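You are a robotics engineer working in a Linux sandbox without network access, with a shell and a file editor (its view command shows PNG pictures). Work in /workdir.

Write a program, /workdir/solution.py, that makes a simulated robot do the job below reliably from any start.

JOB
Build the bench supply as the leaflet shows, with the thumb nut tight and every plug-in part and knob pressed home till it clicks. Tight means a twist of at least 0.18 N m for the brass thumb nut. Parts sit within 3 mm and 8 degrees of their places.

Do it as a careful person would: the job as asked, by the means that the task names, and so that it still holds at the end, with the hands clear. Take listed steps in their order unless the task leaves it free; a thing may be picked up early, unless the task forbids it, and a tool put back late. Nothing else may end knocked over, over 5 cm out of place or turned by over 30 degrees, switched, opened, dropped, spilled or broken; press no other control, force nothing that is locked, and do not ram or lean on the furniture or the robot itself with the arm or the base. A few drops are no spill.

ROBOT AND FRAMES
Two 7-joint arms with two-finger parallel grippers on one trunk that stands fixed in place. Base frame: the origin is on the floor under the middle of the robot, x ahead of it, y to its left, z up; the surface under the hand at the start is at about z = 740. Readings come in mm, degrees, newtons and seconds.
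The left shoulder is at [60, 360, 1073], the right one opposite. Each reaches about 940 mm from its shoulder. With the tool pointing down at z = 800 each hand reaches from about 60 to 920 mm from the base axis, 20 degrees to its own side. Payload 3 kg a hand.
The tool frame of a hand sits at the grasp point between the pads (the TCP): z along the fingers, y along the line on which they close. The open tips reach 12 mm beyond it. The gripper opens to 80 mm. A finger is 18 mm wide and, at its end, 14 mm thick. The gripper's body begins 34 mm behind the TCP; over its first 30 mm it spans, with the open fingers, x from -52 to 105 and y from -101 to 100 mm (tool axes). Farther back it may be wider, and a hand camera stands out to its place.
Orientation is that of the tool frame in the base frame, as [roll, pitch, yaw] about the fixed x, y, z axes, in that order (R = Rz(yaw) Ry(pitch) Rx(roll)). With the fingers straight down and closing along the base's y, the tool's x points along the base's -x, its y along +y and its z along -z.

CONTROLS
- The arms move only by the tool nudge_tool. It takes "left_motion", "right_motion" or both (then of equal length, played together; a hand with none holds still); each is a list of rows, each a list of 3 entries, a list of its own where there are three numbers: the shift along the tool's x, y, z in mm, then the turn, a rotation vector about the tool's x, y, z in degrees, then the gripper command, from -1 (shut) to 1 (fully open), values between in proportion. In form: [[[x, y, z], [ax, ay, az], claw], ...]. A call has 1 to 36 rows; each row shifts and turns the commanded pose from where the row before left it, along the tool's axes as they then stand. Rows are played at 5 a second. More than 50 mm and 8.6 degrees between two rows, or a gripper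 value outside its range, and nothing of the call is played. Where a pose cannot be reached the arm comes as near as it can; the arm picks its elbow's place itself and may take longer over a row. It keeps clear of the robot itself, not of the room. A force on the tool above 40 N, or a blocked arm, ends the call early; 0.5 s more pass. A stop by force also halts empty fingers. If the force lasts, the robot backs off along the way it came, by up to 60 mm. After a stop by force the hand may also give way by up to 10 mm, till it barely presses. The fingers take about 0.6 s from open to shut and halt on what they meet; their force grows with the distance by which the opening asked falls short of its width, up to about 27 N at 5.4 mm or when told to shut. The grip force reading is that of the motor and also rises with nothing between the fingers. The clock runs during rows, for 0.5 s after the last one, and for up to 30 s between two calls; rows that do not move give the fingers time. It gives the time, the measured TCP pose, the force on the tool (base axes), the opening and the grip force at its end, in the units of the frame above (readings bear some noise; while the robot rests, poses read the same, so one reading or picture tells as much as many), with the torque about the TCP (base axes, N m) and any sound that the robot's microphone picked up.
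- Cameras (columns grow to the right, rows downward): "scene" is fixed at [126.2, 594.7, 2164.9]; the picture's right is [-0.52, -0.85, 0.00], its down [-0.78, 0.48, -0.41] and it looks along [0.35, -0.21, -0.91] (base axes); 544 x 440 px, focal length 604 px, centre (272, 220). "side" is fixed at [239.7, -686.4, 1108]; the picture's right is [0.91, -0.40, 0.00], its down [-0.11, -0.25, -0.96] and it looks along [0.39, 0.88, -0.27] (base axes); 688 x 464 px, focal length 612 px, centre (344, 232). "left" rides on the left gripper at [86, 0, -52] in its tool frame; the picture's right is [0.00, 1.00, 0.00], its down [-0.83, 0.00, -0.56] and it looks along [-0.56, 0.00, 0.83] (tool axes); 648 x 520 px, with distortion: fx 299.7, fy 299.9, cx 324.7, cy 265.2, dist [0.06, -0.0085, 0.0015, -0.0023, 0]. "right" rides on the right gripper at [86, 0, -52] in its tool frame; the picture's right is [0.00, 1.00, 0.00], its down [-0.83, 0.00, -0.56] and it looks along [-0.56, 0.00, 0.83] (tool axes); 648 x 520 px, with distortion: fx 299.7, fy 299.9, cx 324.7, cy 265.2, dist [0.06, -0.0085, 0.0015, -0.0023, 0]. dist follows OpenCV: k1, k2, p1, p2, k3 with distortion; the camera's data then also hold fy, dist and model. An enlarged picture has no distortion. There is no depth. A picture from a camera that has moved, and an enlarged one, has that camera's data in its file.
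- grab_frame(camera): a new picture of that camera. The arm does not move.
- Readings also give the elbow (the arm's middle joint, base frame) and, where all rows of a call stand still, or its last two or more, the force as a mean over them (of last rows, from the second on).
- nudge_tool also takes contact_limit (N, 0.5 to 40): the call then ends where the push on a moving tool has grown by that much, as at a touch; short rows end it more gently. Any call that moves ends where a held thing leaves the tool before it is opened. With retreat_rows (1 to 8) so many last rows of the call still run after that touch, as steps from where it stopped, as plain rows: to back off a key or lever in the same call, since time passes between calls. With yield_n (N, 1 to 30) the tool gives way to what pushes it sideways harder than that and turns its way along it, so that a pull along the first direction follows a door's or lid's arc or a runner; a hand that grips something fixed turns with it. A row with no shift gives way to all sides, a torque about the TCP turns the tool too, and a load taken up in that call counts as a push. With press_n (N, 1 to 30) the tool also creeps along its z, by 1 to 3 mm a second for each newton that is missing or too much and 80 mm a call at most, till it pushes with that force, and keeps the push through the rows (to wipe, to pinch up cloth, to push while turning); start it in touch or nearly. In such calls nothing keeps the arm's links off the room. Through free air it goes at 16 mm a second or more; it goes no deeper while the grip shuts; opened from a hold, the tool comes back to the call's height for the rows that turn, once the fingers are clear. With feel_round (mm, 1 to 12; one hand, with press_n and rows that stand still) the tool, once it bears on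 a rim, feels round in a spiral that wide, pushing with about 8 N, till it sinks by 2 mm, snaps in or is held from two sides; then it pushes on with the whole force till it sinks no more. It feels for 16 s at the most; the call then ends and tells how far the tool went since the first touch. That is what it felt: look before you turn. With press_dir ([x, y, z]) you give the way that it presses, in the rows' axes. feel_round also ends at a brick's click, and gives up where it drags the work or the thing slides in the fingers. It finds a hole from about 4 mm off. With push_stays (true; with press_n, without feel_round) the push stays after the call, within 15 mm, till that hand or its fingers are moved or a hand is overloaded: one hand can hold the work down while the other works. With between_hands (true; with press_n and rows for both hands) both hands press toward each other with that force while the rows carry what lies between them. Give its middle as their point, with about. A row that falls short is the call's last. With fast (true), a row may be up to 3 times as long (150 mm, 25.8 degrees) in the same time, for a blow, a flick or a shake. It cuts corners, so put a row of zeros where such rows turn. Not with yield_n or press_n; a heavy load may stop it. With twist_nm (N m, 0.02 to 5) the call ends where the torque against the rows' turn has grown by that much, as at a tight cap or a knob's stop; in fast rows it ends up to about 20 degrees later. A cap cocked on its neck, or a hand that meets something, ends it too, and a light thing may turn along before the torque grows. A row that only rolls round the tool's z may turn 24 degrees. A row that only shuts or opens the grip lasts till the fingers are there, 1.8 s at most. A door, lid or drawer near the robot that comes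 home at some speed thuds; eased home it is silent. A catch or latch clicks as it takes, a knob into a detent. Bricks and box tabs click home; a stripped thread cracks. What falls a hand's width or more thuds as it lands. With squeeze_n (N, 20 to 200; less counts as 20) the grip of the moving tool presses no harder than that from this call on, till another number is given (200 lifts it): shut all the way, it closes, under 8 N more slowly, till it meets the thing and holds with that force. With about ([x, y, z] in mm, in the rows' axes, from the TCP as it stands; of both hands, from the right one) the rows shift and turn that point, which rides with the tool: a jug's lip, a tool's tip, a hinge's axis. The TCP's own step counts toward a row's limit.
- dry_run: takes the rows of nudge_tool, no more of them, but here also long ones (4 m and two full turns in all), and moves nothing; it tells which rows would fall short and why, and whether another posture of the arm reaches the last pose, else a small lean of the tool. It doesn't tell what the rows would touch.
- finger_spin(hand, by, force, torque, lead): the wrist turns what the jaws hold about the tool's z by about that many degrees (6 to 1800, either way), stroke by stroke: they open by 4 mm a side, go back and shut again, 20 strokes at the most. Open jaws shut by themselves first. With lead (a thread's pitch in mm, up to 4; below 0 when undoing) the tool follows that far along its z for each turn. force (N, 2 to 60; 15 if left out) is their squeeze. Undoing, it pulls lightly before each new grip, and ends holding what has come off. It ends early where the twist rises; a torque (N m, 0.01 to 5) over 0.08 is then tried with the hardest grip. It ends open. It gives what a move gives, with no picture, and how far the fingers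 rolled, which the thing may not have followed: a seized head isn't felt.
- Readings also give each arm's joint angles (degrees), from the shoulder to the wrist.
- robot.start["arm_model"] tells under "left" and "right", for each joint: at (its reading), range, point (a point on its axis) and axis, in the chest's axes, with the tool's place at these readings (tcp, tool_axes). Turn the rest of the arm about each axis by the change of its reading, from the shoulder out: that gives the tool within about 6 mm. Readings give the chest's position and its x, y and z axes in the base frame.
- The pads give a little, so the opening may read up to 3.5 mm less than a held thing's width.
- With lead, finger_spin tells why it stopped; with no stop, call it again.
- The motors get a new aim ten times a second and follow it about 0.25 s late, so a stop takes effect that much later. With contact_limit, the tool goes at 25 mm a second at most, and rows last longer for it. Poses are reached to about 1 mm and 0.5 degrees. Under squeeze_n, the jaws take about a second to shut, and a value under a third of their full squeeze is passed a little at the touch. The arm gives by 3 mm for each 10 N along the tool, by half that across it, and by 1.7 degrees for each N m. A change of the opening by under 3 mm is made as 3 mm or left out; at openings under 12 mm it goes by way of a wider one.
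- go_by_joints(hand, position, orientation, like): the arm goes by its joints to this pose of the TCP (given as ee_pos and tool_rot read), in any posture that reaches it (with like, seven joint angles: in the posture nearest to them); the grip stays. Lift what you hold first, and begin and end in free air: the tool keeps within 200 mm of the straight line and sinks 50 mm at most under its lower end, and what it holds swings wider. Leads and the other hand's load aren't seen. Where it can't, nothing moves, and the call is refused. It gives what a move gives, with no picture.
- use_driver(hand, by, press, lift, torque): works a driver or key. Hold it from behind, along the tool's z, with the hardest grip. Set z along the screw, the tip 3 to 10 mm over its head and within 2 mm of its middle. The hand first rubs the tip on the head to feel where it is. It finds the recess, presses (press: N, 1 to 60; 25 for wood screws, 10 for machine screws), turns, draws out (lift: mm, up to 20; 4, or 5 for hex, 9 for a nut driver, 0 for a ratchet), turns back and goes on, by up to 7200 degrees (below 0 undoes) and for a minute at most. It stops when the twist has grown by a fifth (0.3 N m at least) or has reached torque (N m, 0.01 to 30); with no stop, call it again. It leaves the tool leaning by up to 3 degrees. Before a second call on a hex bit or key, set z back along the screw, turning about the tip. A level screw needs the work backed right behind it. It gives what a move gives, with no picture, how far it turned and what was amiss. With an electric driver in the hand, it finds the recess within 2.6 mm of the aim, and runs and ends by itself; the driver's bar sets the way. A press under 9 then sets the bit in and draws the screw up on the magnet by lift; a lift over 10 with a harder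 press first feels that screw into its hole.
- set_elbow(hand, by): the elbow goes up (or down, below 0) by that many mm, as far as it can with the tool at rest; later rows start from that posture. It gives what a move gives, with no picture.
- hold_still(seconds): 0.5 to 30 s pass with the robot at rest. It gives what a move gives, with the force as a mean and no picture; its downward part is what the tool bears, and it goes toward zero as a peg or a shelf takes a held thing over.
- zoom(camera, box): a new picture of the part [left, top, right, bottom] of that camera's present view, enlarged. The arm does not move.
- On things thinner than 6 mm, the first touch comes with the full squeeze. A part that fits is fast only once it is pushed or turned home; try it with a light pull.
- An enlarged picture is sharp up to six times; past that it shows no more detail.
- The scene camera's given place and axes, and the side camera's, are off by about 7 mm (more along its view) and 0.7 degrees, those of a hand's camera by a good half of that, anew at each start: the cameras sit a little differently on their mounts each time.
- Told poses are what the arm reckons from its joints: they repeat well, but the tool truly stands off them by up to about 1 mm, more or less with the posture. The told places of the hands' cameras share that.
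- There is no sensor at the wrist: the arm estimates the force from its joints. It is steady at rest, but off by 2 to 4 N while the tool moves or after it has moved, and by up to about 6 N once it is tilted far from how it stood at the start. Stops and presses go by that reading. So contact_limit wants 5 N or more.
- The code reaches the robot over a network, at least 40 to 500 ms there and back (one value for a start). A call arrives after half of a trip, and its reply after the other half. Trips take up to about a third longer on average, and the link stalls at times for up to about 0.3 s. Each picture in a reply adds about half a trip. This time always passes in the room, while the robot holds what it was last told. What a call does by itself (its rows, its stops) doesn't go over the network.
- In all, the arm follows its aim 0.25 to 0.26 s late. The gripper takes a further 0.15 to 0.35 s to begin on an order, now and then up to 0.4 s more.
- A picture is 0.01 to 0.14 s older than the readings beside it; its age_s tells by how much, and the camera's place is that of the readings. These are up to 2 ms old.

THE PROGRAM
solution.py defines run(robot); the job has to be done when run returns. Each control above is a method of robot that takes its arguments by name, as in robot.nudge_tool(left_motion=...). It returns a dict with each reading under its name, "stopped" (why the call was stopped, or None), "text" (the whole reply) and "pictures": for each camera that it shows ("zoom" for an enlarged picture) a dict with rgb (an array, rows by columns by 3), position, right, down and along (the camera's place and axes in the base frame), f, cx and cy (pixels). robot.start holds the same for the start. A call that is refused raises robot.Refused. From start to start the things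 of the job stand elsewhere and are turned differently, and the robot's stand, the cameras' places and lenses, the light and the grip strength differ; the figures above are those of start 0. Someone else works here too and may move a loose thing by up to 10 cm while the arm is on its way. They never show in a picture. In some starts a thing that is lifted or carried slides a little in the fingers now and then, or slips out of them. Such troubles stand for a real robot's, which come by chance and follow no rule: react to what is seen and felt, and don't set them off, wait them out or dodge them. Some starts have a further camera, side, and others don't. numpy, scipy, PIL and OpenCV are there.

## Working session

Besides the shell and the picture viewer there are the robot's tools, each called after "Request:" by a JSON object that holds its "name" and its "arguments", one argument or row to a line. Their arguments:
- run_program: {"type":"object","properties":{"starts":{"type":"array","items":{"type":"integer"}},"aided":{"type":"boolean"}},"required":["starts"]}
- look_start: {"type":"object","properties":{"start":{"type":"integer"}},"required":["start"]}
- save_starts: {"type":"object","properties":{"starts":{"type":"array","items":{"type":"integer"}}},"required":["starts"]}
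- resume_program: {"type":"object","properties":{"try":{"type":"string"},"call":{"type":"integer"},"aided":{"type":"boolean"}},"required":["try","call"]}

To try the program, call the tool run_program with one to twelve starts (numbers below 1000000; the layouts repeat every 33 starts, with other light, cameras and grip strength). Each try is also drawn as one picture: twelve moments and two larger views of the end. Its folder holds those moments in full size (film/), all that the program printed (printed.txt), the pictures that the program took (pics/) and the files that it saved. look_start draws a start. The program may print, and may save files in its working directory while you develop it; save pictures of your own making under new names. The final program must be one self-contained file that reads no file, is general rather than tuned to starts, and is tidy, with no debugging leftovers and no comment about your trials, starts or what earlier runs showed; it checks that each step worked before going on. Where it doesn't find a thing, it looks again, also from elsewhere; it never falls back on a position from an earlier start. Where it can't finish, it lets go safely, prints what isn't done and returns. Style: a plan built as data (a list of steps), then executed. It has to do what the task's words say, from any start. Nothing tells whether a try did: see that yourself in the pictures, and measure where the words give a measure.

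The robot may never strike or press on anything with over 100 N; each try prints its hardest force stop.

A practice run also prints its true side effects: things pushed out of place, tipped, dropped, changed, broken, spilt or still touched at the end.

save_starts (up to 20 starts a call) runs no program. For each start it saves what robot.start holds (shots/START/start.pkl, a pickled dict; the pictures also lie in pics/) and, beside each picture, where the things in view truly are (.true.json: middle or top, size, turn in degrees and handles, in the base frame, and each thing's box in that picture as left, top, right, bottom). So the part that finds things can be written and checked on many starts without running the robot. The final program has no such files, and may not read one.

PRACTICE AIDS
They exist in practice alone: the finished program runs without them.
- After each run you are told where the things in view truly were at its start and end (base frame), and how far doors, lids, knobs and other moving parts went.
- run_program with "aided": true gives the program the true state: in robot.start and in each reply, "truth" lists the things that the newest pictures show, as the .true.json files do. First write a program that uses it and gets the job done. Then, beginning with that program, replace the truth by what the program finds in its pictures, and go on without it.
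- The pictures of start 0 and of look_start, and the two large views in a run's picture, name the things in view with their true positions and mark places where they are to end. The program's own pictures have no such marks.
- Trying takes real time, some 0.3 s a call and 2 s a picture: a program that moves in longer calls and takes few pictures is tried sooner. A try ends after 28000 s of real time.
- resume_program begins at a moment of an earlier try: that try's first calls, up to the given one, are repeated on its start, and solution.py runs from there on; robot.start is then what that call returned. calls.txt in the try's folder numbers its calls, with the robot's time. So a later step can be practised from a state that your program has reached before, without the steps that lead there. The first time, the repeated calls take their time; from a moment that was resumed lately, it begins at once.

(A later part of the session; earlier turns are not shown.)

```bash
cd /workdir; cat src/c_things.py src/d_arm.py; cat dev/hook.py; cat dev/replay.py; cat dev/lg.sh dev/tr.sh
```

```text
# ---------------------------------------------------------------- things

@dataclass
class Paint:
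    """Ranges of hue, saturation and light (the bench has 1), and how unlike the bench it looks."""
    hue: tuple
    saturation: tuple
    light: tuple = (0, 99)
    contrast: float = 1.0


ANY_HUE = (-360, 360)
BENCH = Paint((195, 232), (0.22, 0.46), (0.5, 99))
PAINTS = {
    'red': Paint((-20, 9), (0.3, 2)),
    'orange': Paint((9, 31), (0.3, 2), (0.65, 99)),
    'copper': Paint((10, 36), (0.4, 2)),
    'yellow': Paint((33, 66), (0.3, 2)),
    'brass': Paint((30, 66), (0.3, 2)),
    'gold': Paint((-20, 70), (-1, 2), (0.7, 99), 0.5),
    'green': Paint((110, 165), (0.25, 2), (0.55, 99)),
    'blue': Paint((205, 245), (0.48, 2)),
    'black': Paint(ANY_HUE, (-1, 0.21), (0, 0.95), 0.7),
    'grey': Paint(ANY_HUE, (-1, 0.21), (0, 1.5), 0.7),
    'silver': Paint(ANY_HUE, (-1, 0.21), (0.6, 99), 0.15),
    'white': Paint(ANY_HUE, (-1, 0.23), (1.1, 99), 0.4),
    'laminate': Paint((100, 175), (0.14, 2)),
    'paper': Paint(ANY_HUE, (-1, 0.22), (0.6, 99)),
}


def block(x, y, low, high, paint=None, at=(0, 0), **more):
    return cuboid((x, y, high - low), (*at, (low + high) / 2), paint, **more)


def ring_solids():
    arc = [(19.9 + 8.3 * np.sin(a), 8.3 * (1 - np.cos(a))) for a in np.radians([0, 22, 45, 68, 90])]
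    return [lathed(arc + [(r, 28.3 - z) for r, z in arc], 'copper'), drum(28.3, 9, 19, 'yellow')]


def regulator_solids():
    fins = [block(1.4, 22, 2.5, 40, 'silver', (side * x, 0))
            for side in (-1, 1) for x in (7.3, 11.3, 15.3, 19.3)]
    return fins + [block(40, 22, 0, 2.5, 'silver'), block(38, 4.4, 2.5, 40, 'silver'),
                   block(10, 12, 9, 24.5, 'black')]


def fuse_solids(paint):
    blades = [block(0.9, 8, 0, 11.2, 'silver', (0, y)) for y in (-9, 9)]
    return blades + [block(9.2, 29.4, 11.2, 30.2, paint, bevel=0.8), block(10.4, 30.4, 30.2, 32.3, paint, bevel=0.6)]


def terminal_solids():
    holes = [block(4.4, 14.1, 12, 17, 'black', (x, 0)) for x in (-7, 0, 7)]
    screws = [drum(2.1, 22, 23.3, 'silver', at=(x, 0, 0), sides=12) for x in (-7, 0, 7)]
    return [block(22.1, 14, 0, 23, 'green', bevel=0.8)] + holes + screws


def knob_solids(paint):
    return [drum(11, 0, 14.2, paint), lathed([(10.9, 14.2), (10.9, 17), (9.8, 18.2)], paint),
            drum(3.4, -0.05, 1, 'black')]


class Kind:
    """A sort of part. Its frame is at its middle, with z up as it sits on the board.

    turns is in how many ways it fits when turned about z. grips are where the jaws may take it:
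    (direction in degrees from x, width, half the breadth of the face, its lowest and highest z)."""

    def __init__(self, name, solids, turns, grips):
        self.name, self.height = name, max(solid.corners[:, 2].max() for solid in solids)
        self.shape = Shape([solid.moved(shift(0, 0, -self.height / 2)) for solid in solids], 1, 2)
        self.round = turns > 4
        self.turns = np.array([turn(Z, 360 * k / turns) for k in range(turns)])
        self.grips = [(*grip[:3], grip[3] - self.height / 2, grip[4] - self.height / 2) for grip in grips]
        rim = self.shape.corners[ConvexHull(self.shape.corners).vertices]
        self.rim = np.vstack([rim[::len(rim) // 40 + 1], self.shape.edge[draw(np.ones(len(self.shape.edge)), 60)]])
        self.radius = np.linalg.norm(rim, axis=1).max()

    def rests_on(self, rest):
        """Whether the part stays put when it is set down turned like this."""
        points = carry(rest, self.shape.surface)
        foot = points[points[:, 2] < points[:, 2].min() + 1.2]
        return np.ptp(foot[:, :2], axis=0).min() > 0.26 * np.ptp(points[:, 2])


def fuse(paint):
    return Kind(paint + ' fuse', fuse_solids(paint), 2, [(0, 10, 14, 12, 32), (90, 30, 4.4, 12, 32)])


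def knob(paint):
    return Kind(paint + ' knob', knob_solids(paint), 24, [(0, 22, 2, 0, 17)])


RING = Kind('ring transformer', ring_solids(), 24, [(0, 56, 2, 6, 22)])
DISC = Kind('clamp disc', [drum(23.05, 0, 2.3, 'black'), drum(11.1, 2.3, 11.3, 'black'), drum(3.5, -0.05, 11.35)],
            24, [(0, 22, 2, 3, 11.3), (0, 46, 2, 0, 2.3)])
NUT = Kind('thumb nut', [drum(8, 0, 4.4, 'brass'), drum(13.3, 4.4, 15, 'brass'), drum(3.7, -0.05, 15.05)],
           24, [(0, 27.6, 2, 5, 15)])
FAN = Kind('fan', [block(17.7, 53.9, 0, 59.6, 'black'), block(17.5, 54.1, 59.6, 63.9, 'orange', bevel=0.8)],
           2, [(0, 18, 27, 0, 64), (90, 54, 9, 0, 64)])
REGULATOR = Kind('regulator', regulator_solids(), 2, [(0, 40, 11, 0, 40), (90, 22, 20, 0, 40)])
CAPACITOR = Kind('capacitor', [lathed([(10.2, 0), (11, 0.9), (11, 35.1), (10, 36.1)], 'blue'),
                               drum(11.06, 27.05, 29.7, 'gold'), drum(7.9, 35, 36.15, 'silver')],
                 24, [(0, 22, 2, 1, 35)])
RECTIFIER = Kind('rectifier', [block(28.25, 28.25, 0, 16, 'silver', bevel=1), block(24.9, 24.9, 15, 16.2, 'grey'),
                               drum(4, 15, 16.3, 'silver')], 4, [(0, 28, 14, 0, 16)])
RELAY = Kind('relay', [block(20, 26, 0, 4.8, 'black', bevel=0.4), block(20, 26, 4.8, 33.9, 'orange', bevel=0.8)],
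             2, [(0, 20, 13, 0, 34), (90, 26, 10, 0, 34)])
RED_FUSE, BLUE_FUSE, YELLOW_FUSE = fuse('red'), fuse('blue'), fuse('yellow')
TERMINAL = Kind('terminal', terminal_solids(), 2, [(0, 22, 7, 0, 23), (90, 14, 11, 0, 23)])
RED_KNOB, WHITE_KNOB = knob('red'), knob('white')


def walled(u, v, x, y, high, paint=None, wall=3.0):
    """A socket: four walls round a pocket."""
    return [solid for side in (-1, 1) for solid in (
        block(wall, y, 0, high, paint, (u + side * (x - wall) / 2, v)),
        block(x - 2 * wall, wall, 0, high, paint, (u, v + side * (y - wall) / 2)))]


def fittings():
    """What stands on the empty board; its frame has x to the right and y to the back."""
    solids = [lathed([(3, 13), (3, 50), (1.6, 52)], at=(-103, 60, 0)),
              lathed([(7.8, 0), (7.8, 9.5), (5, 13)], 'black', at=(-103, 60, 0))]
    solids += walled(112, 60, 25, 61, 10, 'black') + walled(-118, -6, 35, 35, 5, 'paper')
    solids += [drum(14.5, 0, 7, at=(u, -2, 0)) for u in (-72, -32, 8, 48)]
    solids += [block(12.3, 37, 0, 13, 'black', (u, -64)) for u in (-122, -88, -54)]
    for regulator, relay, terminal, pot in ((-20, 87, -10, 80), (45, 125, 34, 122)):
        solids += walled(regulator, 60, 47, 29, 8, 'black') + walled(relay, -6, 27, 33, 8, 'black')
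        solids += walled(terminal, -66, 29, 21, 8)
        solids += [block(14.8, 14.8, 0, 8.7, None, (pot, -66)),
                   lathed([(2.9, 8.7), (2.9, 17.5), (1.5, 21)], at=(pot, -66, 0))]
    return solids


FITTINGS = fittings()
BOARD = Shape([block(286, 196, -1.6, 0, 'laminate'), block(292, 202, -16, -1.6, outlined=False)] + FITTINGS, 3, 4)
STANDS = [block(37, 12.3, 0, 13, 'black', (-103, y)) for y in (204, 280, 356)]
MAT = Shape([block(300, 800, -12, 0, bevel=1.5)] + STANDS, 5, 4)
TABLE_TOP = block(680, 1157, -13, -12, at=(-30, -11.5))
SILL = Shape([block(60, 1100, 85, 150, at=(368, 0))], 12, 16)
WALLS = (385, 605)
LEAFLET_ON_MAT = shift(241, -12, 121) @ turn(Y, 30)
LEAFLET_FOOT = block(190, 426, -1, 6).moved(turn(Y, -30) @ shift(18, 0, -130))
LEAFLET = Shape([block(2, 424, -149, 149, 'paper')], 6, 8)


def finger_solids(opening):
    """The two pads and then the rest of the fingers, in the tool's frame."""
    def link(side, *sections):
        return np.array([(sign * x, side * (opening / 2 + y), z)
                         for x, near, far, z in sections for sign in (-1, 1) for y in (near, far)])
    pads = [Solid(link(side, (8.8, 0, 9, -5.8), (8.8, 0, 9, 9.4)), 'black') for side in (-1, 1)]
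    return pads + [Solid(link(side, *sections), outlined=False) for side in (-1, 1) for sections in (
        [(8.6, 9, 14.5, -5.8), (8.6, 9, 13, 9.2)],
        [(8.6, 9, 15, -5.8), (10.5, 19, 27, -22)],
        [(10.5, 11, 27, -22), (10.5, 11, 27, -42)])]
# ---------------------------------------------------------------- arms

class Linkage:
    """An arm's kinematics, to foresee what it reaches and in which posture."""

    def __init__(self, model, chest):
        self.zero = np.array(model['at'], float)
        self.low, self.high = np.array(model['range'], float).T
        self.points = carry(chest, model['point'])
        self.axes = unit(model['axis']) @ chest[:3, :3].T
        self.tool = chest @ frame(Rotation.from_matrix(np.transpose(model['tool_axes'])).as_matrix(),
                                  model['tcp'])

    def forward(self, joints):
        """The tool's pose, and a point and the axis of each joint."""
        moved, points, axes = np.eye(4), [], []
        for point, axis, by in zip(self.points, self.axes, joints - self.zero):
            points.append(moved[:3, :3] @ point + moved[:3, 3])
            axes.append(moved[:3, :3] @ axis)
            joint = turn(axis, by)
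            joint[:3, 3] = point - joint[:3, :3] @ point
            moved = moved @ joint
        return moved @ self.tool, np.array(points), np.array(axes)

    def slack(self, joints):
        return np.minimum(joints - self.low, self.high - joints)

    def descend(self, goal, joints, ease=0.6):
        """Joint angles for a pose, near the given ones; ease draws the elbow up and off the limits."""
        joints = np.array(joints, float)
        for _ in range(60):
            pose, points, axes = self.forward(joints)
            spin = cv2.Rodrigues(goal[:3, :3] @ pose[:3, :3].T)[0].ravel()
            miss = np.r_[(goal[:3, 3] - pose[:3, 3]) / 300, spin]
            jacobian = np.vstack([np.cross(axes, pose[:3, 3] - points).T / 300, axes.T])
            spread = jacobian.T @ np.linalg.inv(jacobian @ jacobian.T + 1e-3 * np.eye(6))
            wish = np.maximum(self.low + 20 - joints, 0) - np.maximum(joints - self.high + 20, 0)
            wish[2] -= 0.25 * joints[2]
            free = np.linalg.svd(jacobian)[2][-1]
            step = np.degrees(spread @ miss) + ease * free * (free @ wish)
            step *= min(1, 20 / (abs(step).max() + 1e-9))
            before, joints = joints, np.clip(joints + step, self.low + 4, self.high - 4)
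            if abs(joints - before).max() < 0.08:
                break
        return joints if np.linalg.norm(miss) < 0.005 else None

    def solve(self, goal, near=None):
        """The most comfortable posture for a pose, or None if it is out of reach."""
        if near is not None:
            return self.descend(goal, near)
        wrist = goal[:3, 3] - 210 * goal[:3, 2] - self.points[0]
        if np.linalg.norm(wrist) > 830:
            return None
        bearing = np.degrees(np.arctan2(wrist[1], wrist[0])) * self.axes[0, 2]
        seed = np.array([bearing, 10, 0, 120, 0, 50, 0.0])
        pose, _, axes = self.forward(seed)
        roll = (heading(goal) - heading(pose)) * np.sign(axes[6, 2])
        rolls = [r for r in roll + 360 * np.arange(-2, 3) if self.low[6] - 50 < r < self.high[6] + 50]
        found = [self.descend(goal, np.r_[seed[:6], np.clip(r, self.low[6] + 8, self.high[6] - 8)])
                 for r in rolls]
        return min((q for q in found if q is not None), key=self.strain, default=None)

    def strain(self, joints):
        """How near a posture comes to the limits, the stretch and a low elbow; 0 is easy."""
        cramp = np.maximum(1 - self.slack(joints) / 22, 0).sum()
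        return cramp + max(68 - joints[3], 0) / 28 + max(abs(joints[2]) - 30, 0) / 40


# ======== dev hook
import pickle, time, io, base64, zlib, sys, traceback
np.set_printoptions(precision=1, suppress=True, linewidth=200)
class DEV: n=0; job=None; views=[]; t0=time.time(); last=None; verbose=False; pics=0; events=[]; truth={}
NAME={'ring transformer':'ring transformer','clamp disc':'clamp disc','brass thumb nut':'thumb nut','finned regulator':'regulator','fan cassette':'fan','blue capacitor':'capacitor','square rectifier':'rectifier','orange relay':'relay','red blade fuse':'red fuse','blue blade fuse':'blue fuse','yellow blade fuse':'yellow fuse'}
LOG=open('log.txt','w')
_print=print
def log(*a): _print(f'[{DEV.n}]',*a,file=LOG,flush=True)
def say(*a): _print(f'[{DEV.n}]',*a); log(*a)
class Proxy:
    def __init__(s,robot,start): s.robot=robot; s.start=start; s.Refused=robot.Refused
    def __getattr__(s,name):
        f=getattr(s.robot,name)
        def g(**k):
            try: r=f(**k)
            except s.Refused as e: DEV.n+=1; log('!! REFUSED',name,str(e)[:300]); raise
            DEV.n+=1
            if r.get('truth'): DEV.truth=r['truth']
            if name!='zoom':
                h=k.get('hand') or ('left' if 'left_motion' in k else 'right')
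                o={a:(np.round(b,2).tolist() if a=='press_dir' else b) for a,b in k.items() if 'motion' not in a and name!='go_by_joints'}
                extra=[l for l in r['text'].split('\n') if l.strip() and not l.startswith(('stopped','left_','right_','chest','t:','left joints','right joints','stops so far'))]
                log(f"   {name} {h} n{len(k.get(h+'_motion',[]))} {o or ''} t{r['t']:.0f} p{np.array(r[h+'_ee_pos'])} r{np.array(r[h+'_tool_rot'])} F{np.array(r[h+'_wrist_force'])}{' M'+str(r[h+'_moment']) if name=='finger_spin' or 'twist_nm' in k else ''} q{np.int32(r[h+'_joint angles']) if name=='go_by_joints' else ''} o{r[h+'_opening']} g{r[h+'_grasp_force']}",r['stopped'] or '',' | '.join(extra))
            else: DEV.pics+=1
            return r
        return g
def overlay(v,items,g=0.7):
    im=(255*(v.rgb/255.)**g).astype(np.uint8); im[v.free==0]=(im[v.free==0]*0.6).astype(np.uint8)
    for shape,pose,col in items:
        sh,_=shape.edges_from((inverse(pose)@v.pose)[:3,3]); P=carry(pose,shape.edge[sh]); P=P[carry(inverse(v.pose),P)[:,2]>10]
        for u in v.project(P):
            if abs(u).max()<5000: cv2.circle(im,tuple(np.int32((u+.5)*16-8)),14,col,-1,cv2.LINE_AA,4)
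    return im
def snap(name,views,items):
    for i,v in enumerate(views): cv2.imwrite(f'o{DEV.n:04d}_{name.replace(" ","")}{i}.jpg',overlay(v,items)[:,:,::-1],[1,85])
def err(kind,pose,axes=None):
    c=[t for t in DEV.truth if NAME.get(t['name'])==kind.name]
    if not c: return ''
    t=min(c,key=lambda t:np.linalg.norm(pose[:3,3]-t['centre'])); e=pose[:3,3]-t['centre']
    if axes is not None: e=e@axes[:3,:3]
    return f"err{e} tilt {angle(pose[:3,2],Z):.1f}/{t['tilt']}"
_look=Arm.look
def look(self,*a,**k):
    v=_look(self,*a,**k); v.n=DEV.n; DEV.last=v
    DEV.views.append(dict(n=DEV.n,side=self.side,tool=v.tool,opening=v.opening,lens=v.lens,mount=self.camera.mount,tint=self.camera.tint,truth=DEV.truth,other=self.other.pose,other_opening=self.other.opening)); return v
Arm.look=look
def event(what,**k): DEV.events.append(dict(what=what,n=DEV.n,**k))
_held=search_held
def search_held(kind,views,guess,tool,spread):
    t=time.time(); s=_held(kind,views,guess,tool,spread)
    d=step_of(inverse(frame(tool[:3,:3],guess[:3,3]))@s.pose@inverse(guess)@frame(tool[:3,:3],guess[:3,3]))
    log(f'held {kind.name} {s.quality:.2f}/{s.support:.2f} moved {d}',err(kind,s.pose,tool),f'{time.time()-t:.1f}s')
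    event('held',kind=kind.name,views=[v.n for v in views],guess=guess,tool=tool,spread=spread,pose=s.pose,state=state())
    snap('held_'+kind.name,views,[(kind.shape,s.pose,(255,0,255))]); return s
_examine=Lookout.examine
_search=search_part
def search_part(kind,views,spot,ground,guess=None):
    s=_search(kind,views,spot,ground,guess)
    if guess is not None:
        log(f'part {kind.name} {s.quality:.2f}/{s.support:.2f} at {s.pose[:3,3]} moved {np.array(gap(guess,s.pose))}',err(kind,s.pose)); snap('part_'+kind.name,views[-1:],[(kind.shape,s.pose,(255,0,255))])
        event('part',kind=kind.name,views=[v.n for v in views],guess=guess,pose=s.pose,state=state())
    return s
def examine(self,part,views):
    r=_examine(self,part,views); log('  settled',part.pose[:3,3],err(part.kind,part.pose)); return r
Lookout.examine=examine
_find=find_parts
def find_parts(kinds,views,corners,ground,mirages):
    t=time.time(); T=_find(kinds,views,corners,ground,mirages)
    log(f'find {len(T)}/{len(kinds)} {time.time()-t:.0f}s:','; '.join(f'{s.kind.name[:9]} {s.worth:.2f} {s.pose[:3,3].round()} t{angle(s.pose[:3,2],Z):.0f}' for s in T))
    event('find',kinds=[k.name for k in kinds],views=[v.n for v in views],corners=corners,state=state())
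    snap('find',views,[(s.kind.shape,s.pose,(255,0,255)) for s in T]); return T
def wrap(obj,name,show):
    f=obj[name] if isinstance(obj,dict) else getattr(obj,name)
    def g(*a,**k):
        t=time.time(); r=f(*a,**k); log(name,show(r,*a,**k),f'{time.time()-t:.1f}s'); return r
    if isinstance(obj,dict): obj[name]=g
    else: setattr(obj,name,g)
def pz(p): return 'None' if p is None else f'{p[:3,3]} yaw {heading(p):.1f}'
for nm in ('calibrate','find_board','find_mat','find_leaflet'): wrap(globals(),nm,lambda r,*a:f'{pz(r[0])} {r[1]:.2f}')
wrap(globals(),'sight_fingers',lambda r,v:f'{r:.2f} {v[0].camera.mount[:3,3]}')
_cb=Lookout.check_board
def check_board(self,view):
    before=self.bench.board; st=state(); r=refine(BOARD,[self.past_load(view)],before,(2,2,1.5,.3,.3,.6),(2.5,1.5,.9,.6,.4))
    log('board',pz(r[0]),f'{r[1]:.2f}'); event('board',views=[view.n],pose=r[0],state=st)
    if r[1]<0.75: snap('board',[view],[(BOARD,r[0],(255,0,255))])
    return _cb(self,view)
Lookout.check_board=check_board
_ih=Lookout.is_home
def is_home(self,part,seat):
    r=_ih(self,part,seat); s=refine(part.kind.shape,[self.bench.mask(DEV.last,part,seat[:3,3])],seat,(1,1,2,2,2,2),(2.5,1.5,1,.7))[1]
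    log('home',part.kind.name,r,f'{s:.2f}',step_of(inverse(seat)@part.pose),err(part.kind,seat)); event('home',kind=part.kind.name,views=[DEV.n],seat=seat,state=state())
    snap('home_'+part.kind.name,[DEV.last],[(part.kind.shape,seat,(255,0,255))]); return r
Lookout.is_home=is_home
def ch(c): return 'NONE' if not c else f'{c.arm.side} {c.grasp.entry} w{c.grasp.width:.0f} lean{angle(c.tool[:3,2],-Z):.0f} c{c.cost:.1f} at {c.tool[:3,3]} g{c.grasp.pose[:3,3]}'
_pick=Planner.pick
def ppick(self,pose,ground,*a,**k):
    t=time.time(); c=_pick(self,pose,ground,*a,**k)
    if not a: log('plan pick',ch(c),f'{time.time()-t:.1f}s')
    return c
Planner.pick=ppick
wrap(Planner,'put_down',lambda r,*a:ch(r))
wrap(Planner,'drag',lambda r,*a:r and f'{r.arm.side} {r.pull} lean{angle(r.tool[:3,2],-Z):.0f}')
def state():
    j=DEV.job; b=j.bench
    return dict(board=b.board,mat=b.mat,leaflet=b.leaflet,parts=[{k:v for k,v in vars(p).items() if k!='kind'} for p in b.parts],
      arms=[dict(mount=a.camera.mount,tint=a.camera.tint,claw=a.claw,hold=a.hold,unsure=a.unsure,load=b.parts.index(a.load) if a.load else None) for a in (j.left,j.right)],n=DEV.n,step=DEV.step,readings={k:v for k,v in j.left.readings.items() if k.startswith(('left_','right_'))})
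STATES={}; DEV.step=0
def dump(): pickle.dump(dict(states=STATES,views=DEV.views,events=DEV.events,start=DEV.start),open('dev.pkl','wb'))
def stage(name):
    f=getattr(Job,name)
    def g(self,*a,**k):
        STATES[DEV.n]=state(); log('==',name,PLAN[DEV.step].kind.name if DEV.step<len(PLAN) else '',f'real {time.time()-DEV.t0:.0f}s'); return f(self,*a,**k)
    setattr(Job,name,g)
for nm in ('pick','hand_over','put_down','fit','recover','drag','let_go','finish'): stage(nm)
_co=Job.carry_out
def carry_out(self,step):
    DEV.step=[s is step for s in PLAN].index(True)
    if DEV.step<FIRST: return
    if DEV.step>=LAST: raise SystemExit
    try: return _co(self,step)
    finally: dump()
Job.carry_out=carry_out
_init=Job.__init__
def init(self,*a): _init(self,*a); DEV.job=self
Job.__init__=init
_run=run
FIRST,LAST,RESUME,RESUMES=0,99,None,[]
def print(*a): (say if str(a[0]).startswith('Stopped') else log)('!!',*a)
FINAL=True
def final_look():
    j=DEV.job; b=j.bench; out=[]
    for yaw in (0,70):
        j.left.travel(j.left.vantage(b.board[:3,3],270,30,[yaw])); v=j.left.look(b.board[:3,3],165); out.append(v)
        cv2.imwrite(f'final{yaw}.jpg',(255*(v.rgb/255.)**.7).astype(np.uint8)[::-1,::-1,::-1])
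    event('final',views=[v.n for v in out],state=state()); j.left.park()
def restore(self):
    j=DEV.job; b=j.bench; s=RESUME['state']; b.board,b.mat,b.leaflet=s['board'],s['mat'],s['leaflet']
    for p,d in zip(b.parts,s['parts']): vars(p).update(d)
    for a,d in zip((j.left,j.right),s['arms']):
        a.camera.mount,a.camera.tint,a.claw,a.hold=d['mount'],d['tint'],d['claw'],d['hold']; a.load=None if d['load'] is None else b.parts[d['load']]
        a.readings.update(s['readings']); a.unsure=d.get('unsure',False)
    j.left.play(j.left.still(1))
def run(robot):
    global FIRST,RESUME
    start=robot.start; DEV.now=start
    if start.get('t',1)>0:
        near=lambda r:sum(np.linalg.norm(np.subtract(r['state']['readings'][k],start[k])) for k in ('left_ee_pos','right_ee_pos')) if 'left_ee_pos' in start else 0
        RESUME=min(RESUMES,key=near)
    if RESUME:
        start=RESUME['start']; DEV.n=RESUME['state']['n']; FIRST=RESUME['state']['step']; Lookout.set_up=restore
        for p in start['pictures'].values(): p['rgb']=np.zeros(p['shape'],np.uint8)
    DEV.start={**start,'pictures':{k:{**{a:b for a,b in p.items() if a!='rgb'},'shape':p['rgb'].shape} for k,p in start['pictures'].items()}}
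    P=Proxy(robot,start)
    try:
        _run(P)
        if FINAL: final_look()
    except SystemExit: pass
    except Exception: say(traceback.format_exc()[-330:])
    finally: dump(); say(f'real {time.time()-DEV.t0:.0f}s, {DEV.pics} pictures')
from tools import *
KINDS={s.kind.name:s.kind for s in PLAN}
class Run:
    def __init__(s,name):
        s.dir=sorted(glob.glob(f'/workdir/runs/{name}*'.replace('/*','')))[0]; s.d=pickle.load(open(s.dir+'/dev.pkl','rb')); s.info={v['n']:v for v in s.d['views']}; s.events=s.d['events']; s.states=s.d['states']
        s.files=dict(zip(sorted(s.info),sorted(glob.glob(s.dir+'/pics/*_zoom.png'),key=lambda f:int(f.split('/')[-1].split('_')[0]))[-len(s.info):]))
    def bench(s,st):
        b=Bench([x.kind for x in PLAN]); b.board,b.mat,b.leaflet=st['board'],st['mat'],st['leaflet']
        for p,d in zip(b.parts,st['parts']): vars(p).update(d)
        return b
    def view(s,n,st=None):
        i=s.info[n]; a=st['arms'][i['side']=='right'] if st else i
        L=i['lens']; v=View(dict(rgb=np.ascontiguousarray(cv2.imread(s.files[n])[:,:,::-1]),f=L[0,0],cx=L[0,2],cy=L[1,2]),Camera(a['mount'],a['tint']),i['tool'],i['opening']); v.n=n; v.info=i; return v
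    def job(s,st):
        start=dict(s.d['start']); start['pictures']={k:{**p,'rgb':np.zeros(p['shape'],np.uint8)} for k,p in start['pictures'].items()}
        class R: pass
        r=R(); r.start=start; j=Job(r,PLAN); b=j.bench; b.board,b.mat,b.leaflet=st['board'],st['mat'],st['leaflet']
        for p,d in zip(b.parts,st['parts']): vars(p).update(d)
        for a,d in zip((j.left,j.right),st['arms']):
            a.camera.mount,a.camera.tint,a.claw,a.hold=d['mount'],d['tint'],d['claw'],d['hold']; a.load=None if d['load'] is None else b.parts[d['load']]
            if 'readings' in st: a.readings.update(st['readings'])
        return j
    def ev(s,what,n=None): return [e for e in s.events if e['what']==what and (n is None or e['n']==n)]
#!/bin/bash
# lg.sh RUN FROM TO : log without plain moves
awk -v a=${2:-0} -v b=${3:-99999} '{n=substr($1,2)+0} n>=a && n<=b' /workdir/runs/$1/log.txt | grep -vE "^\[[0-9]+\] +(nudge_tool|go_by_joints) (left|right) n[0-9]+  t.* g[-0-9.]+ *$" | sed -e 's/; the commanded pose now lies on the row.s line, as far along as the tool got//' -e 's/the force on the tool changed by as much as was asked/CONTACT/g' -e 's/stops so far.*//' -e 's/ q o/ o/' -e 's/nudge_tool //' -e 's/  */ /g' | cut -c1-${W:-400}
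#!/bin/bash
# tr.sh RUNPREFIX : troubles, with repeats folded
for d in /workdir/runs/$1*; do echo "## $(basename $d)"; grep -E '!!' $d/log.txt | sed -e 's/; the commanded pose.*//' -e 's/ !! / /' -e 's/was stopped: stopped in row [0-9]* ([a-z]* hand)//' | cut -c1-${W:-130} | awk '{n=$1; $1=""; if(!($0 in c)){o[++k]=$0; f[$0]=n} c[$0]++; l[$0]=n} END{for(i=1;i<=k;i++){s=o[i]; print f[s] (c[s]>1? ".." l[s] " x" c[s]:"") s}}'; done
```

```bash
cd /workdir; for r in runs/016_start*; do grep -h -B1 -A1 feel_round $r/log.txt | sed -e 's/; the commanded pose now lies on the row.s line, as far along as the tool got//' -e 's/the force on the tool changed by as much as was asked/CONTACT/g' -e "s/'press_dir': \[[^]]*\]//" -e 's/ r\[[^]]*\]//' -e 's/  */ /g' | cut -c1-330; done | head -50
```

```text
[332] nudge_tool left n3 {'contact_limit': 7} t677 p[606.2 362.5 794.5] F[0.1 0. 0.1] q o27.4 g27.2 stopped in row 3 (left hand): CONTACT 
[333] nudge_tool left n5 {'press_n': 12, , 'feel_round': 3} t685 p[604.8 362.7 792. ] F[1.4 1.1 1.3] q o27.4 g27.4 stopped in row 5 (left hand): it sank and bears again, or is held from two sides; the commanded pose is now the measured one the left tool went since the first touch: [-1.6, 0.5, -2.2]
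[334] nudge_tool left n10 {'press_n': 22, } t688 p[605.2 362.6 790.3] F[-2.6 0.5 21.6] q o27.4 g27.0 heard: snap
```

```bash
cd /workdir; cat src/f_find.py
```

```text
# ---------------------------------------------------------------- finding things

def sight_fingers(views):
    """Shifts the mount of a camera till the pads show where they are in its pictures."""
    camera, pads = views[0].camera, [Shape(finger_solids(view.opening)[:2], 1, 2) for view in views]
    offsets = itertools.product(np.arange(-12, 13, 1.5), np.arange(-12, 13, 1.5), np.arange(-16, 17, 2))
    facing = frame(camera.mount[:3, :3] @ turn(X, -15)[:3, :3])

    def merit(shifts):
        return sum(likeness(shape, [view], view.tool @ shifts)[0] for view, shape in zip(views, pads))

    def fitted(moved):
        step, support = fit_edges(list(zip(views, pads)), lambda by: [inverse(camera.mount) @ moved @ shift(by)] * len(pads),
                                  (2, 2, 2), (1, 0.6, 0.4))
        return support, moved @ shift(step)

    shifts, _ = climb(merit, [shift(carry(facing, offset)) for offset in offsets], [0.6, 0.6, 0.6, 0, 0, 0], keep=24,
                      apart=lambda pose, others: distances(pose, others).min() > 2.9)
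    support, moved = max(map(fitted, shifts), key=lambda fit: fit[0])
    camera.mount = inverse(moved) @ camera.mount
    return support


def align(shape, views, pose, spread, doubt, reaches=(2.5, 1.5, 0.9, 0.6)):
    """A flat-lying shape's pose, searched for within spread (mm) of a guess, and its support."""
    steps = np.linspace(-spread, spread, int(spread / 1.2) * 2 + 1)
    seeds = [shift(x, y, 0) @ pose for x in steps for y in steps]
    turns = np.degrees(spread / shape.size.max()) / 3
    poses, _ = climb(lambda poses: likeness(shape, views, poses)[0], seeds,
                     [1.5, 1.5, min(doubt[2], 1.5), 0, 0, turns], keep=8,
                     apart=lambda pose, others: distances(pose, others).min() > 2.5)
    return max((refine(shape, views, pose, doubt, reaches) for pose in poses[:3]), key=lambda fit: fit[1])


def distances(pose, others):
    return np.linalg.norm(others[:, :3, 3] - pose[:3, 3], axis=1)


def calibrate(finger_views, board_views, board):
    """Fits a camera's mount and the board's pose to pictures of the fingers and of the board."""
    camera = board_views[0].camera
    pairs = [(view, Shape(finger_solids(view.opening), 0.4, 20)) for view in finger_views]
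    found = [inverse(camera.mount)] * len(pairs)
    for view in board_views:
        pose, support = align(BOARD, [view], board, 8, (4, 4, 4, 0.5, 0.5, 1))
        if support > 0.6:
            pairs.append((view, BOARD))
            found.append(inverse(view.pose) @ pose)
    if len(pairs) < len(finger_views) + 2:
        return board, 0.0

    def seen_with(values):
        tool_seen, moved = inverse(camera.mount) @ nudged(values[:6]), board @ nudged(values[6:])
        return [tool_seen @ inverse(view.tool) @ moved if shape is BOARD else tool_seen for view, shape in pairs]

    def misses(values):
        rows = [values / doubt]
        for (view, shape), seen, alone in zip(pairs, seen_with(values), found):
            points = shape.edge[::25]
            pixels = view.pixels(carry(alone, points))
            rows.append((view.pixels(carry(seen, points)) - pixels)[view.shows(pixels)].ravel())
        return np.concatenate(rows)

    doubt = np.array([1, 1, 1, 1, 1, 1, 6, 6, 6, 0.02, 0.02, 2])
    rough = least_squares(misses, np.zeros(12), loss='soft_l1').x
    rest, support = fit_edges(pairs, lambda values: seen_with(rough + values), doubt, (1.2, 0.8, 0.5))
    camera.mount = inverse(nudged((rough + rest)[:6])) @ camera.mount
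    return board @ nudged((rough + rest)[6:]), support


def spots_of(shape, views, corners, heights, count):
    """Places between two corners of the bench that have the colours of a shape, at any of some heights."""
    x, y = np.meshgrid(*(np.arange(low, high, 3.0) for low, high in zip(*corners)))
    shares = np.bincount(shape.paint, minlength=len(PAINTS)) / len(shape.paint)
    paints = np.flatnonzero(shares[:len(PAINTS)] > 0.15)
    layers = [view.evidence[..., paints].max(2).clip(0).astype(np.float32) for view in views]
    width, best, spots = np.median(shape.size) / 3, 0, []
    for height in heights:
        points, total, weight = np.dstack([x, y, 0 * x + height]), 0, 0.3
        for view, layer in zip(views, layers):
            pixels = view.project(points)
            shown = view.shows(pixels)
            total = total + shown * cv2.remap(layer, pixels.astype(np.float32), None, cv2.INTER_LINEAR)
            weight = weight + shown
        score = cv2.GaussianBlur(total / weight / 127, (0, 0), width / 3)
        best = np.maximum(best, (score - 0.8 * cv2.GaussianBlur(score, (0, 0), width * 1.2)) * (weight > 1))
    while len(spots) < count and best.max() > 0.04:
        spots.append(np.array([x.flat[best.argmax()], y.flat[best.argmax()], heights[0]]))
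        best[np.hypot(x - spots[-1][0], y - spots[-1][1]) < 2.2 * width] = 0
    return spots


def best_views(views, point, count):
    """The pictures that show most of the surroundings of a point, and that largest."""
    around = point + 20 * DIRECTIONS[::8]

    def worth(view):
        ahead = carry(inverse(view.pose), point)
        return view.shows(view.project(around)).mean() ** 2 * view.lens[0, 0] / np.linalg.norm(ahead)
    return [view for view in sorted(views, key=worth, reverse=True)[:count] if worth(view) > 0.15]


def find_board(views, height):
    """The board's pose and its support, without a guess."""
    for spot in spots_of(BOARD, views, ((250, -400), (1000, 900)), [height], 1):
        shown = best_views(views, spot, 1) or views[:1]
        steps = np.arange(-48, 49, 8)
        seeds = [shift(spot + [x, y, 0]) @ turn(Z, yaw) for yaw in range(0, 360, 6) for x in steps for y in steps]
        poses, _ = climb(lambda poses: likeness(BOARD, shown, poses)[0], seeds, [5, 5, 1, 0, 0, 2], keep=24)
        return max((align(BOARD, shown, pose @ turn(Z, half), 9, (4, 4, 4, 0.5, 0.5, 2))
                    for pose in poses[:2] for half in (0, 180)), key=lambda fit: fit[1])
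    return None, 0.0


def find_mat(views, board):
    """The pose of the mat that the board lies on, and its support."""
    seeds = [shift(board[:3, 3] + [x, y, -16]) for x in np.arange(-130, 131, 3) for y in np.arange(-250, 251, 4)]
    poses, _ = climb(lambda poses: likeness(MAT, views, poses)[0], seeds, [3, 3, 0, 0, 0, 1.5], keep=20)
    return refine(MAT, views, poses[0], (4, 4, 0.01, 0.01, 0.01, 1), (4, 2.5, 1.5, 1))


def find_leaflet(views, mat):
    """The pose of the leaflet that leans behind the mat, and its support."""
    seeds = [mat @ shift(x, y, 0) @ LEAFLET_ON_MAT for x in np.arange(-50, 51, 4) for y in np.arange(-150, 151, 5)]
    poses, _ = climb(lambda poses: likeness(LEAFLET, views, poses)[0], seeds, [4, 4, 0, 0, 0, 3], keep=20)
    return refine(LEAFLET, views, poses[0], (5, 5, 1, 0.5, 1, 2), (4, 2.5, 1.5))


class Ground:
    """The heights that loose parts can rest on."""
    CORNER, CELL = np.array([100, -700]), 2.0

    def __init__(self, table, things):
        self.heights = np.full((900, 550), table, np.float32)
        outlines = [carry(pose, solid.corners) for solids, pose in things for solid in solids]
        for points in sorted(outlines, key=lambda points: points[:, 2].max()):
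            cells = np.int32(16 * (points[:, :2] - self.CORNER) / self.CELL)
            cv2.fillConvexPoly(self.heights, cv2.convexHull(cells), float(points[:, 2].max()), shift=4)
        self.heights = cv2.erode(self.heights, np.ones((2, 2), np.uint8))

    def under(self, points):
        cells = np.clip((points[..., :2] - self.CORNER) / self.CELL + 0.5, 0, [549, 899]).astype(int)
        return self.heights[cells[..., 1], cells[..., 0]]

    def drop(self, kind, poses):
        """The poses raised or lowered till the part touches."""
        points = kind.rim @ poses[:, :3, :3].transpose(0, 2, 1) + poses[:, None, :3, 3]
        poses = poses.copy()
        poses[:, 2, 3] += (self.under(points) - points[..., 2]).max(1)
        return poses


RESTS = [np.eye(4), turn(X, 90), turn(Y, 90), turn(X, 180)]


@dataclass
class Sighting:
    kind: Kind
    pose: np.ndarray
    quality: float
    support: float

    @property
    def worth(self):
        """How sure it is from afar, where colour tells most."""
        return self.quality + 0.3 * self.support

    @property
    def firmness(self):
        """How sure it is from close by, where edges tell most."""
        return self.support + 0.5 * self.quality


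def search_part(kind, views, spot, ground, guess=None):
    """The likeliest pose of a part that rests near a spot."""
    random = np.random.default_rng(1)
    steps = np.array([-1, 0, 1]) * kind.radius / 4
    seeds = np.array([shift(spot + [x, y, 0]) @ turn(Z, yaw) @ rest
                      for rest in RESTS for yaw in range(0, 360, 15) for x in steps for y in steps])
    seeds = np.vstack([seeds, jittered(seeds, [3, 3, 0, 16, 16, 5], random)])
    if guess is not None:
        seeds = np.vstack([seeds, [guess], jittered(np.array([guess] * 200), [1.5, 1.5, 0, 4, 4, 4], random)])

    coarse = [view.reduced(spot) for view in views]

    def merit(poses):
        quality, area = likeness(kind.shape, coarse, poses)
        askew = np.sqrt(1 - np.minimum(abs(poses[:, 2, 2:] if kind.round else poses[:, 2, :3]), 1) ** 2)
        askew = np.minimum(askew.min(1), abs(poses[:, 2, 2])) if kind.round else askew.min(1)
        unusual = 0.15 * np.minimum(askew, 0.3) + 0.08 * (poses[:, 2, 2] < -0.7)
        return quality * (area / kind.radius ** 2) ** 0.3 - unusual

    def apart(pose, others):
        alike = others[:, :3, 2] @ pose[:3, 2] > 0.95
        if not kind.round:
            alike &= abs(others[:, :3, 0] @ pose[:3, 0]) > 0.95
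        return not (alike & (distances(pose, others) < kind.radius / 3)).any()

    poses, scores = climb(merit, seeds, [2.5, 2.5, 0, 8, 8, 8], 10, lambda poses: ground.drop(kind, poses), apart=apart)
    fits = [refine(kind.shape, views, pose, (2, 2, 1.5, 5, 5, 5), (1.8, 1.2, 0.8, 0.6))
            for pose in poses[:3][scores[:3] > scores[0] - 0.06]]
    if guess is not None:
        fits.append(refine(kind.shape, views, guess, (3, 3, 2, 5, 5, 5), (3, 1.8, 1.2, 0.8, 0.6)))
    poses, supports = (np.array(column) for column in zip(*fits))
    scores = merit(poses) + 0.3 * supports
    best = (scores if guess is None else scores + supports - np.minimum(distances(guess, poses), 10) / 70).argmax()
    return Sighting(kind, poses[best], likeness(kind.shape, coarse, poses)[0][best], supports[best])


def search_held(kind, views, guess, tool, spread):
    """The likeliest pose of a part in the fingers; spread is along and about the tool's axes."""
    spread = np.array(spread, float)
    coarse = [view.reduced(guess[:3, 3]) for view in views]
    seeds = np.vstack([[guess], jittered(np.array([guess] * 1500), spread, np.random.default_rng(2), tool)])

    def merit(poses):
        shifts = (poses[:, :3, 3] - guess[:3, 3]) @ tool[:3, :3]
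        turns = Rotation.from_matrix(poses[:, :3, :3] @ guess[:3, :3].T).as_rotvec(degrees=True) @ tool[:3, :3]
        return likeness(kind.shape, coarse, poses)[0] - 0.012 * ((np.c_[shifts, turns] / spread) ** 2).sum(1)

    poses, _ = climb(merit, seeds, spread / 3, 8, axes=tool)
    fits = [refine(kind.shape, views, pose, spread / 2, (1.5, 1, 0.7, 0.5), tool) for pose in (guess, *poses[:2])]
    poses, supports = (np.array(column) for column in zip(*fits))
    best = (merit(poses) + 1.5 * supports).argmax()
    return Sighting(kind, poses[best], likeness(kind.shape, coarse, poses)[0][best], supports[best])


def overlap(kind, pose, other, other_pose):
    """Whether two parts would have to lie in one another."""
    if np.linalg.norm(pose[:3, 3] - other_pose[:3, 3]) > kind.radius + other.radius:
        return False
    return any((abs(carry(inverse(there) @ here, 0.6 * a.rim)) < b.shape.size / 2).all(1).mean() > 0.1
               for a, here, b, there in ((kind, pose, other, other_pose), (other, other_pose, kind, pose)))


def find_parts(kinds, views, corners, ground, mirages):
    """Sightings of as many of the wanted parts as the pictures show, but for known mirages."""
    sightings = []
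    for kind in sorted(dict.fromkeys(kinds), key=lambda kind: -list(PAINTS.values())[kind.shape.main_paint].contrast):
        wanted, found = kinds.count(kind), []
        heights = ground.heights.min() + np.array([18, 10 + kind.height])
        for spot in spots_of(kind.shape, views, corners, heights, 24):
            shown = best_views(views, spot, 3)
            if not shown or any(s.worth > 0.85 and np.linalg.norm((s.pose[:3, 3] - spot)[:2]) < 0.6 * s.kind.radius
                                for s in sightings if s.kind.shape.main_paint != kind.shape.main_paint):
                continue
            sighting = search_part(kind, shown, spot, ground)
            if sighting.worth > 0.9 or not any(
                    other is kind and np.linalg.norm(point - sighting.pose[:3, 3]) < 15 for other, point in mirages):
                found.append(sighting)
            alike = sum(other.shape.main_paint == kind.shape.main_paint for other in kinds)
            if len(found) >= (alike + 2 if sum(s.worth > 0.7 for s in found) >= wanted else alike + 9):
                break
        sightings += found
    taken = []
    for sighting in sorted(sightings, key=lambda sighting: -sighting.worth):
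        if (sighting.quality > 0.2 and sum(s.kind is sighting.kind for s in taken) < kinds.count(sighting.kind)
                and not any(overlap(sighting.kind, sighting.pose, s.kind, s.pose) for s in taken)):
            taken.append(sighting)
    return taken
```

```bash
cd /workdir/dev; grep -nE "== |plan pick|put_down|drag " ../runs/016_start5/log.txt | awk '/relay/{f=1} f' | cut -d: -f2- | cut -c1-150 | sed -n 8,40p
```

```text
[607] plan pick right side w26 lean1 c8.4 at [771.2 -92.7 775.6] g[-14.3   0.  -12.9] 4.6s
[611] plan pick right side w26 lean0 c8.5 at [771.7 -92.9 776.2] g[-14.3   0.  -12.9] 0.6s
[614] plan pick right side w26 lean0 c8.3 at [771.9 -92.7 776.5] g[-14.3   0.  -12.9] 0.6s
[620] == hand_over relay real 1385s
[636] == put_down relay real 1405s
[636] put_down left top w26 lean2 c20.3 at [369.9 -20.  770.7] g[-0.1  0.  12.5] 45.7s
[641] == pick relay real 1475s
[641] plan pick left top w26 lean0 c8.5 at [370.  -19.9 770. ] g[-0.   0.  12.4] 3.6s
[643] plan pick right top w26 lean0 c8.5 at [370.5 -20.5 769.7] g[-0.   0.  12.4] 2.0s
[649] plan pick left top w26 lean0 c8.5 at [370.5 -20.7 769.7] g[-0.   0.  12.4] 0.4s
[655] plan pick left top w26 lean0 c8.5 at [370.7 -20.7 769.6] g[-0.   0.  12.4] 0.3s
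[661] == put_down relay real 1501s
[661] put_down left top w26 lean2 c20.3 at [371.3 -19.6 771. ] g[ 1.3  0.4 12.8] 41.2s
[665] == pick relay real 1567s
[665] plan pick left top w26 lean0 c8.5 at [370.1 -19.8 770.9] g[-0.   0.  12.4] 2.5s
[667] plan pick right top w26 lean0 c8.5 at [370.4 -20.9 769.8] g[-0.   0.  12.4] 1.2s
[672] plan pick left top w26 lean0 c8.5 at [370.5 -21.1 769.8] g[-0.   0.  12.4] 1.4s
[678] plan pick left top w26 lean0 c8.5 at [370.4 -21.1 769.8] g[-0.   0.  12.4] 0.5s
[685] == put_down relay real 1592s
[685] put_down left top w26 lean2 c20.3 at [370.4 -19.8 772. ] g[ 0.4  0.2 13.8] 44.7s
[689] == pick relay real 1660s
[689] plan pick left top w26 lean0 c8.5 at [369.5 -19.9 770.3] g[-0.   0.  12.4] 4.2s
[691] plan pick right top w26 lean0 c8.5 at [370.  -20.  769.8] g[-0.   0.  12.4] 1.6s
[696] plan pick left top w26 lean0 c8.5 at [369.9 -20.4 769.7] g[-0.   0.  12.4] 0.5s
[702] plan pick left top w26 lean0 c8.5 at [370.1 -20.3 769.7] g[-0.   0.  12.4] 0.4s
[708] == put_down relay real 1684s
[708] put_down left top w26 lean1 c20.3 at [370.6 -19.9 771.5] g[ 0.6  0.1 13.3] 43.4s
[712] == pick relay real 1750s
[712] plan pick left top w26 lean0 c8.5 at [369.6 -19.8 770. ] g[-0.   0.  12.4] 3.3s
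[714] plan pick right top w26 lean0 c8.5 at [369.9 -19.9 769.7] g[-0.   0.  12.4] 1.2s
[719] plan pick left top w26 lean0 c8.5 at [370.  -20.4 770.2] g[-0.   0.  12.4] 1.3s
[725] plan pick left top w26 lean0 c8.5 at [370.1 -20.3 769.9] g[-0.   0.  12.4] 0.7s
[731] == put_down relay real 1772s
```

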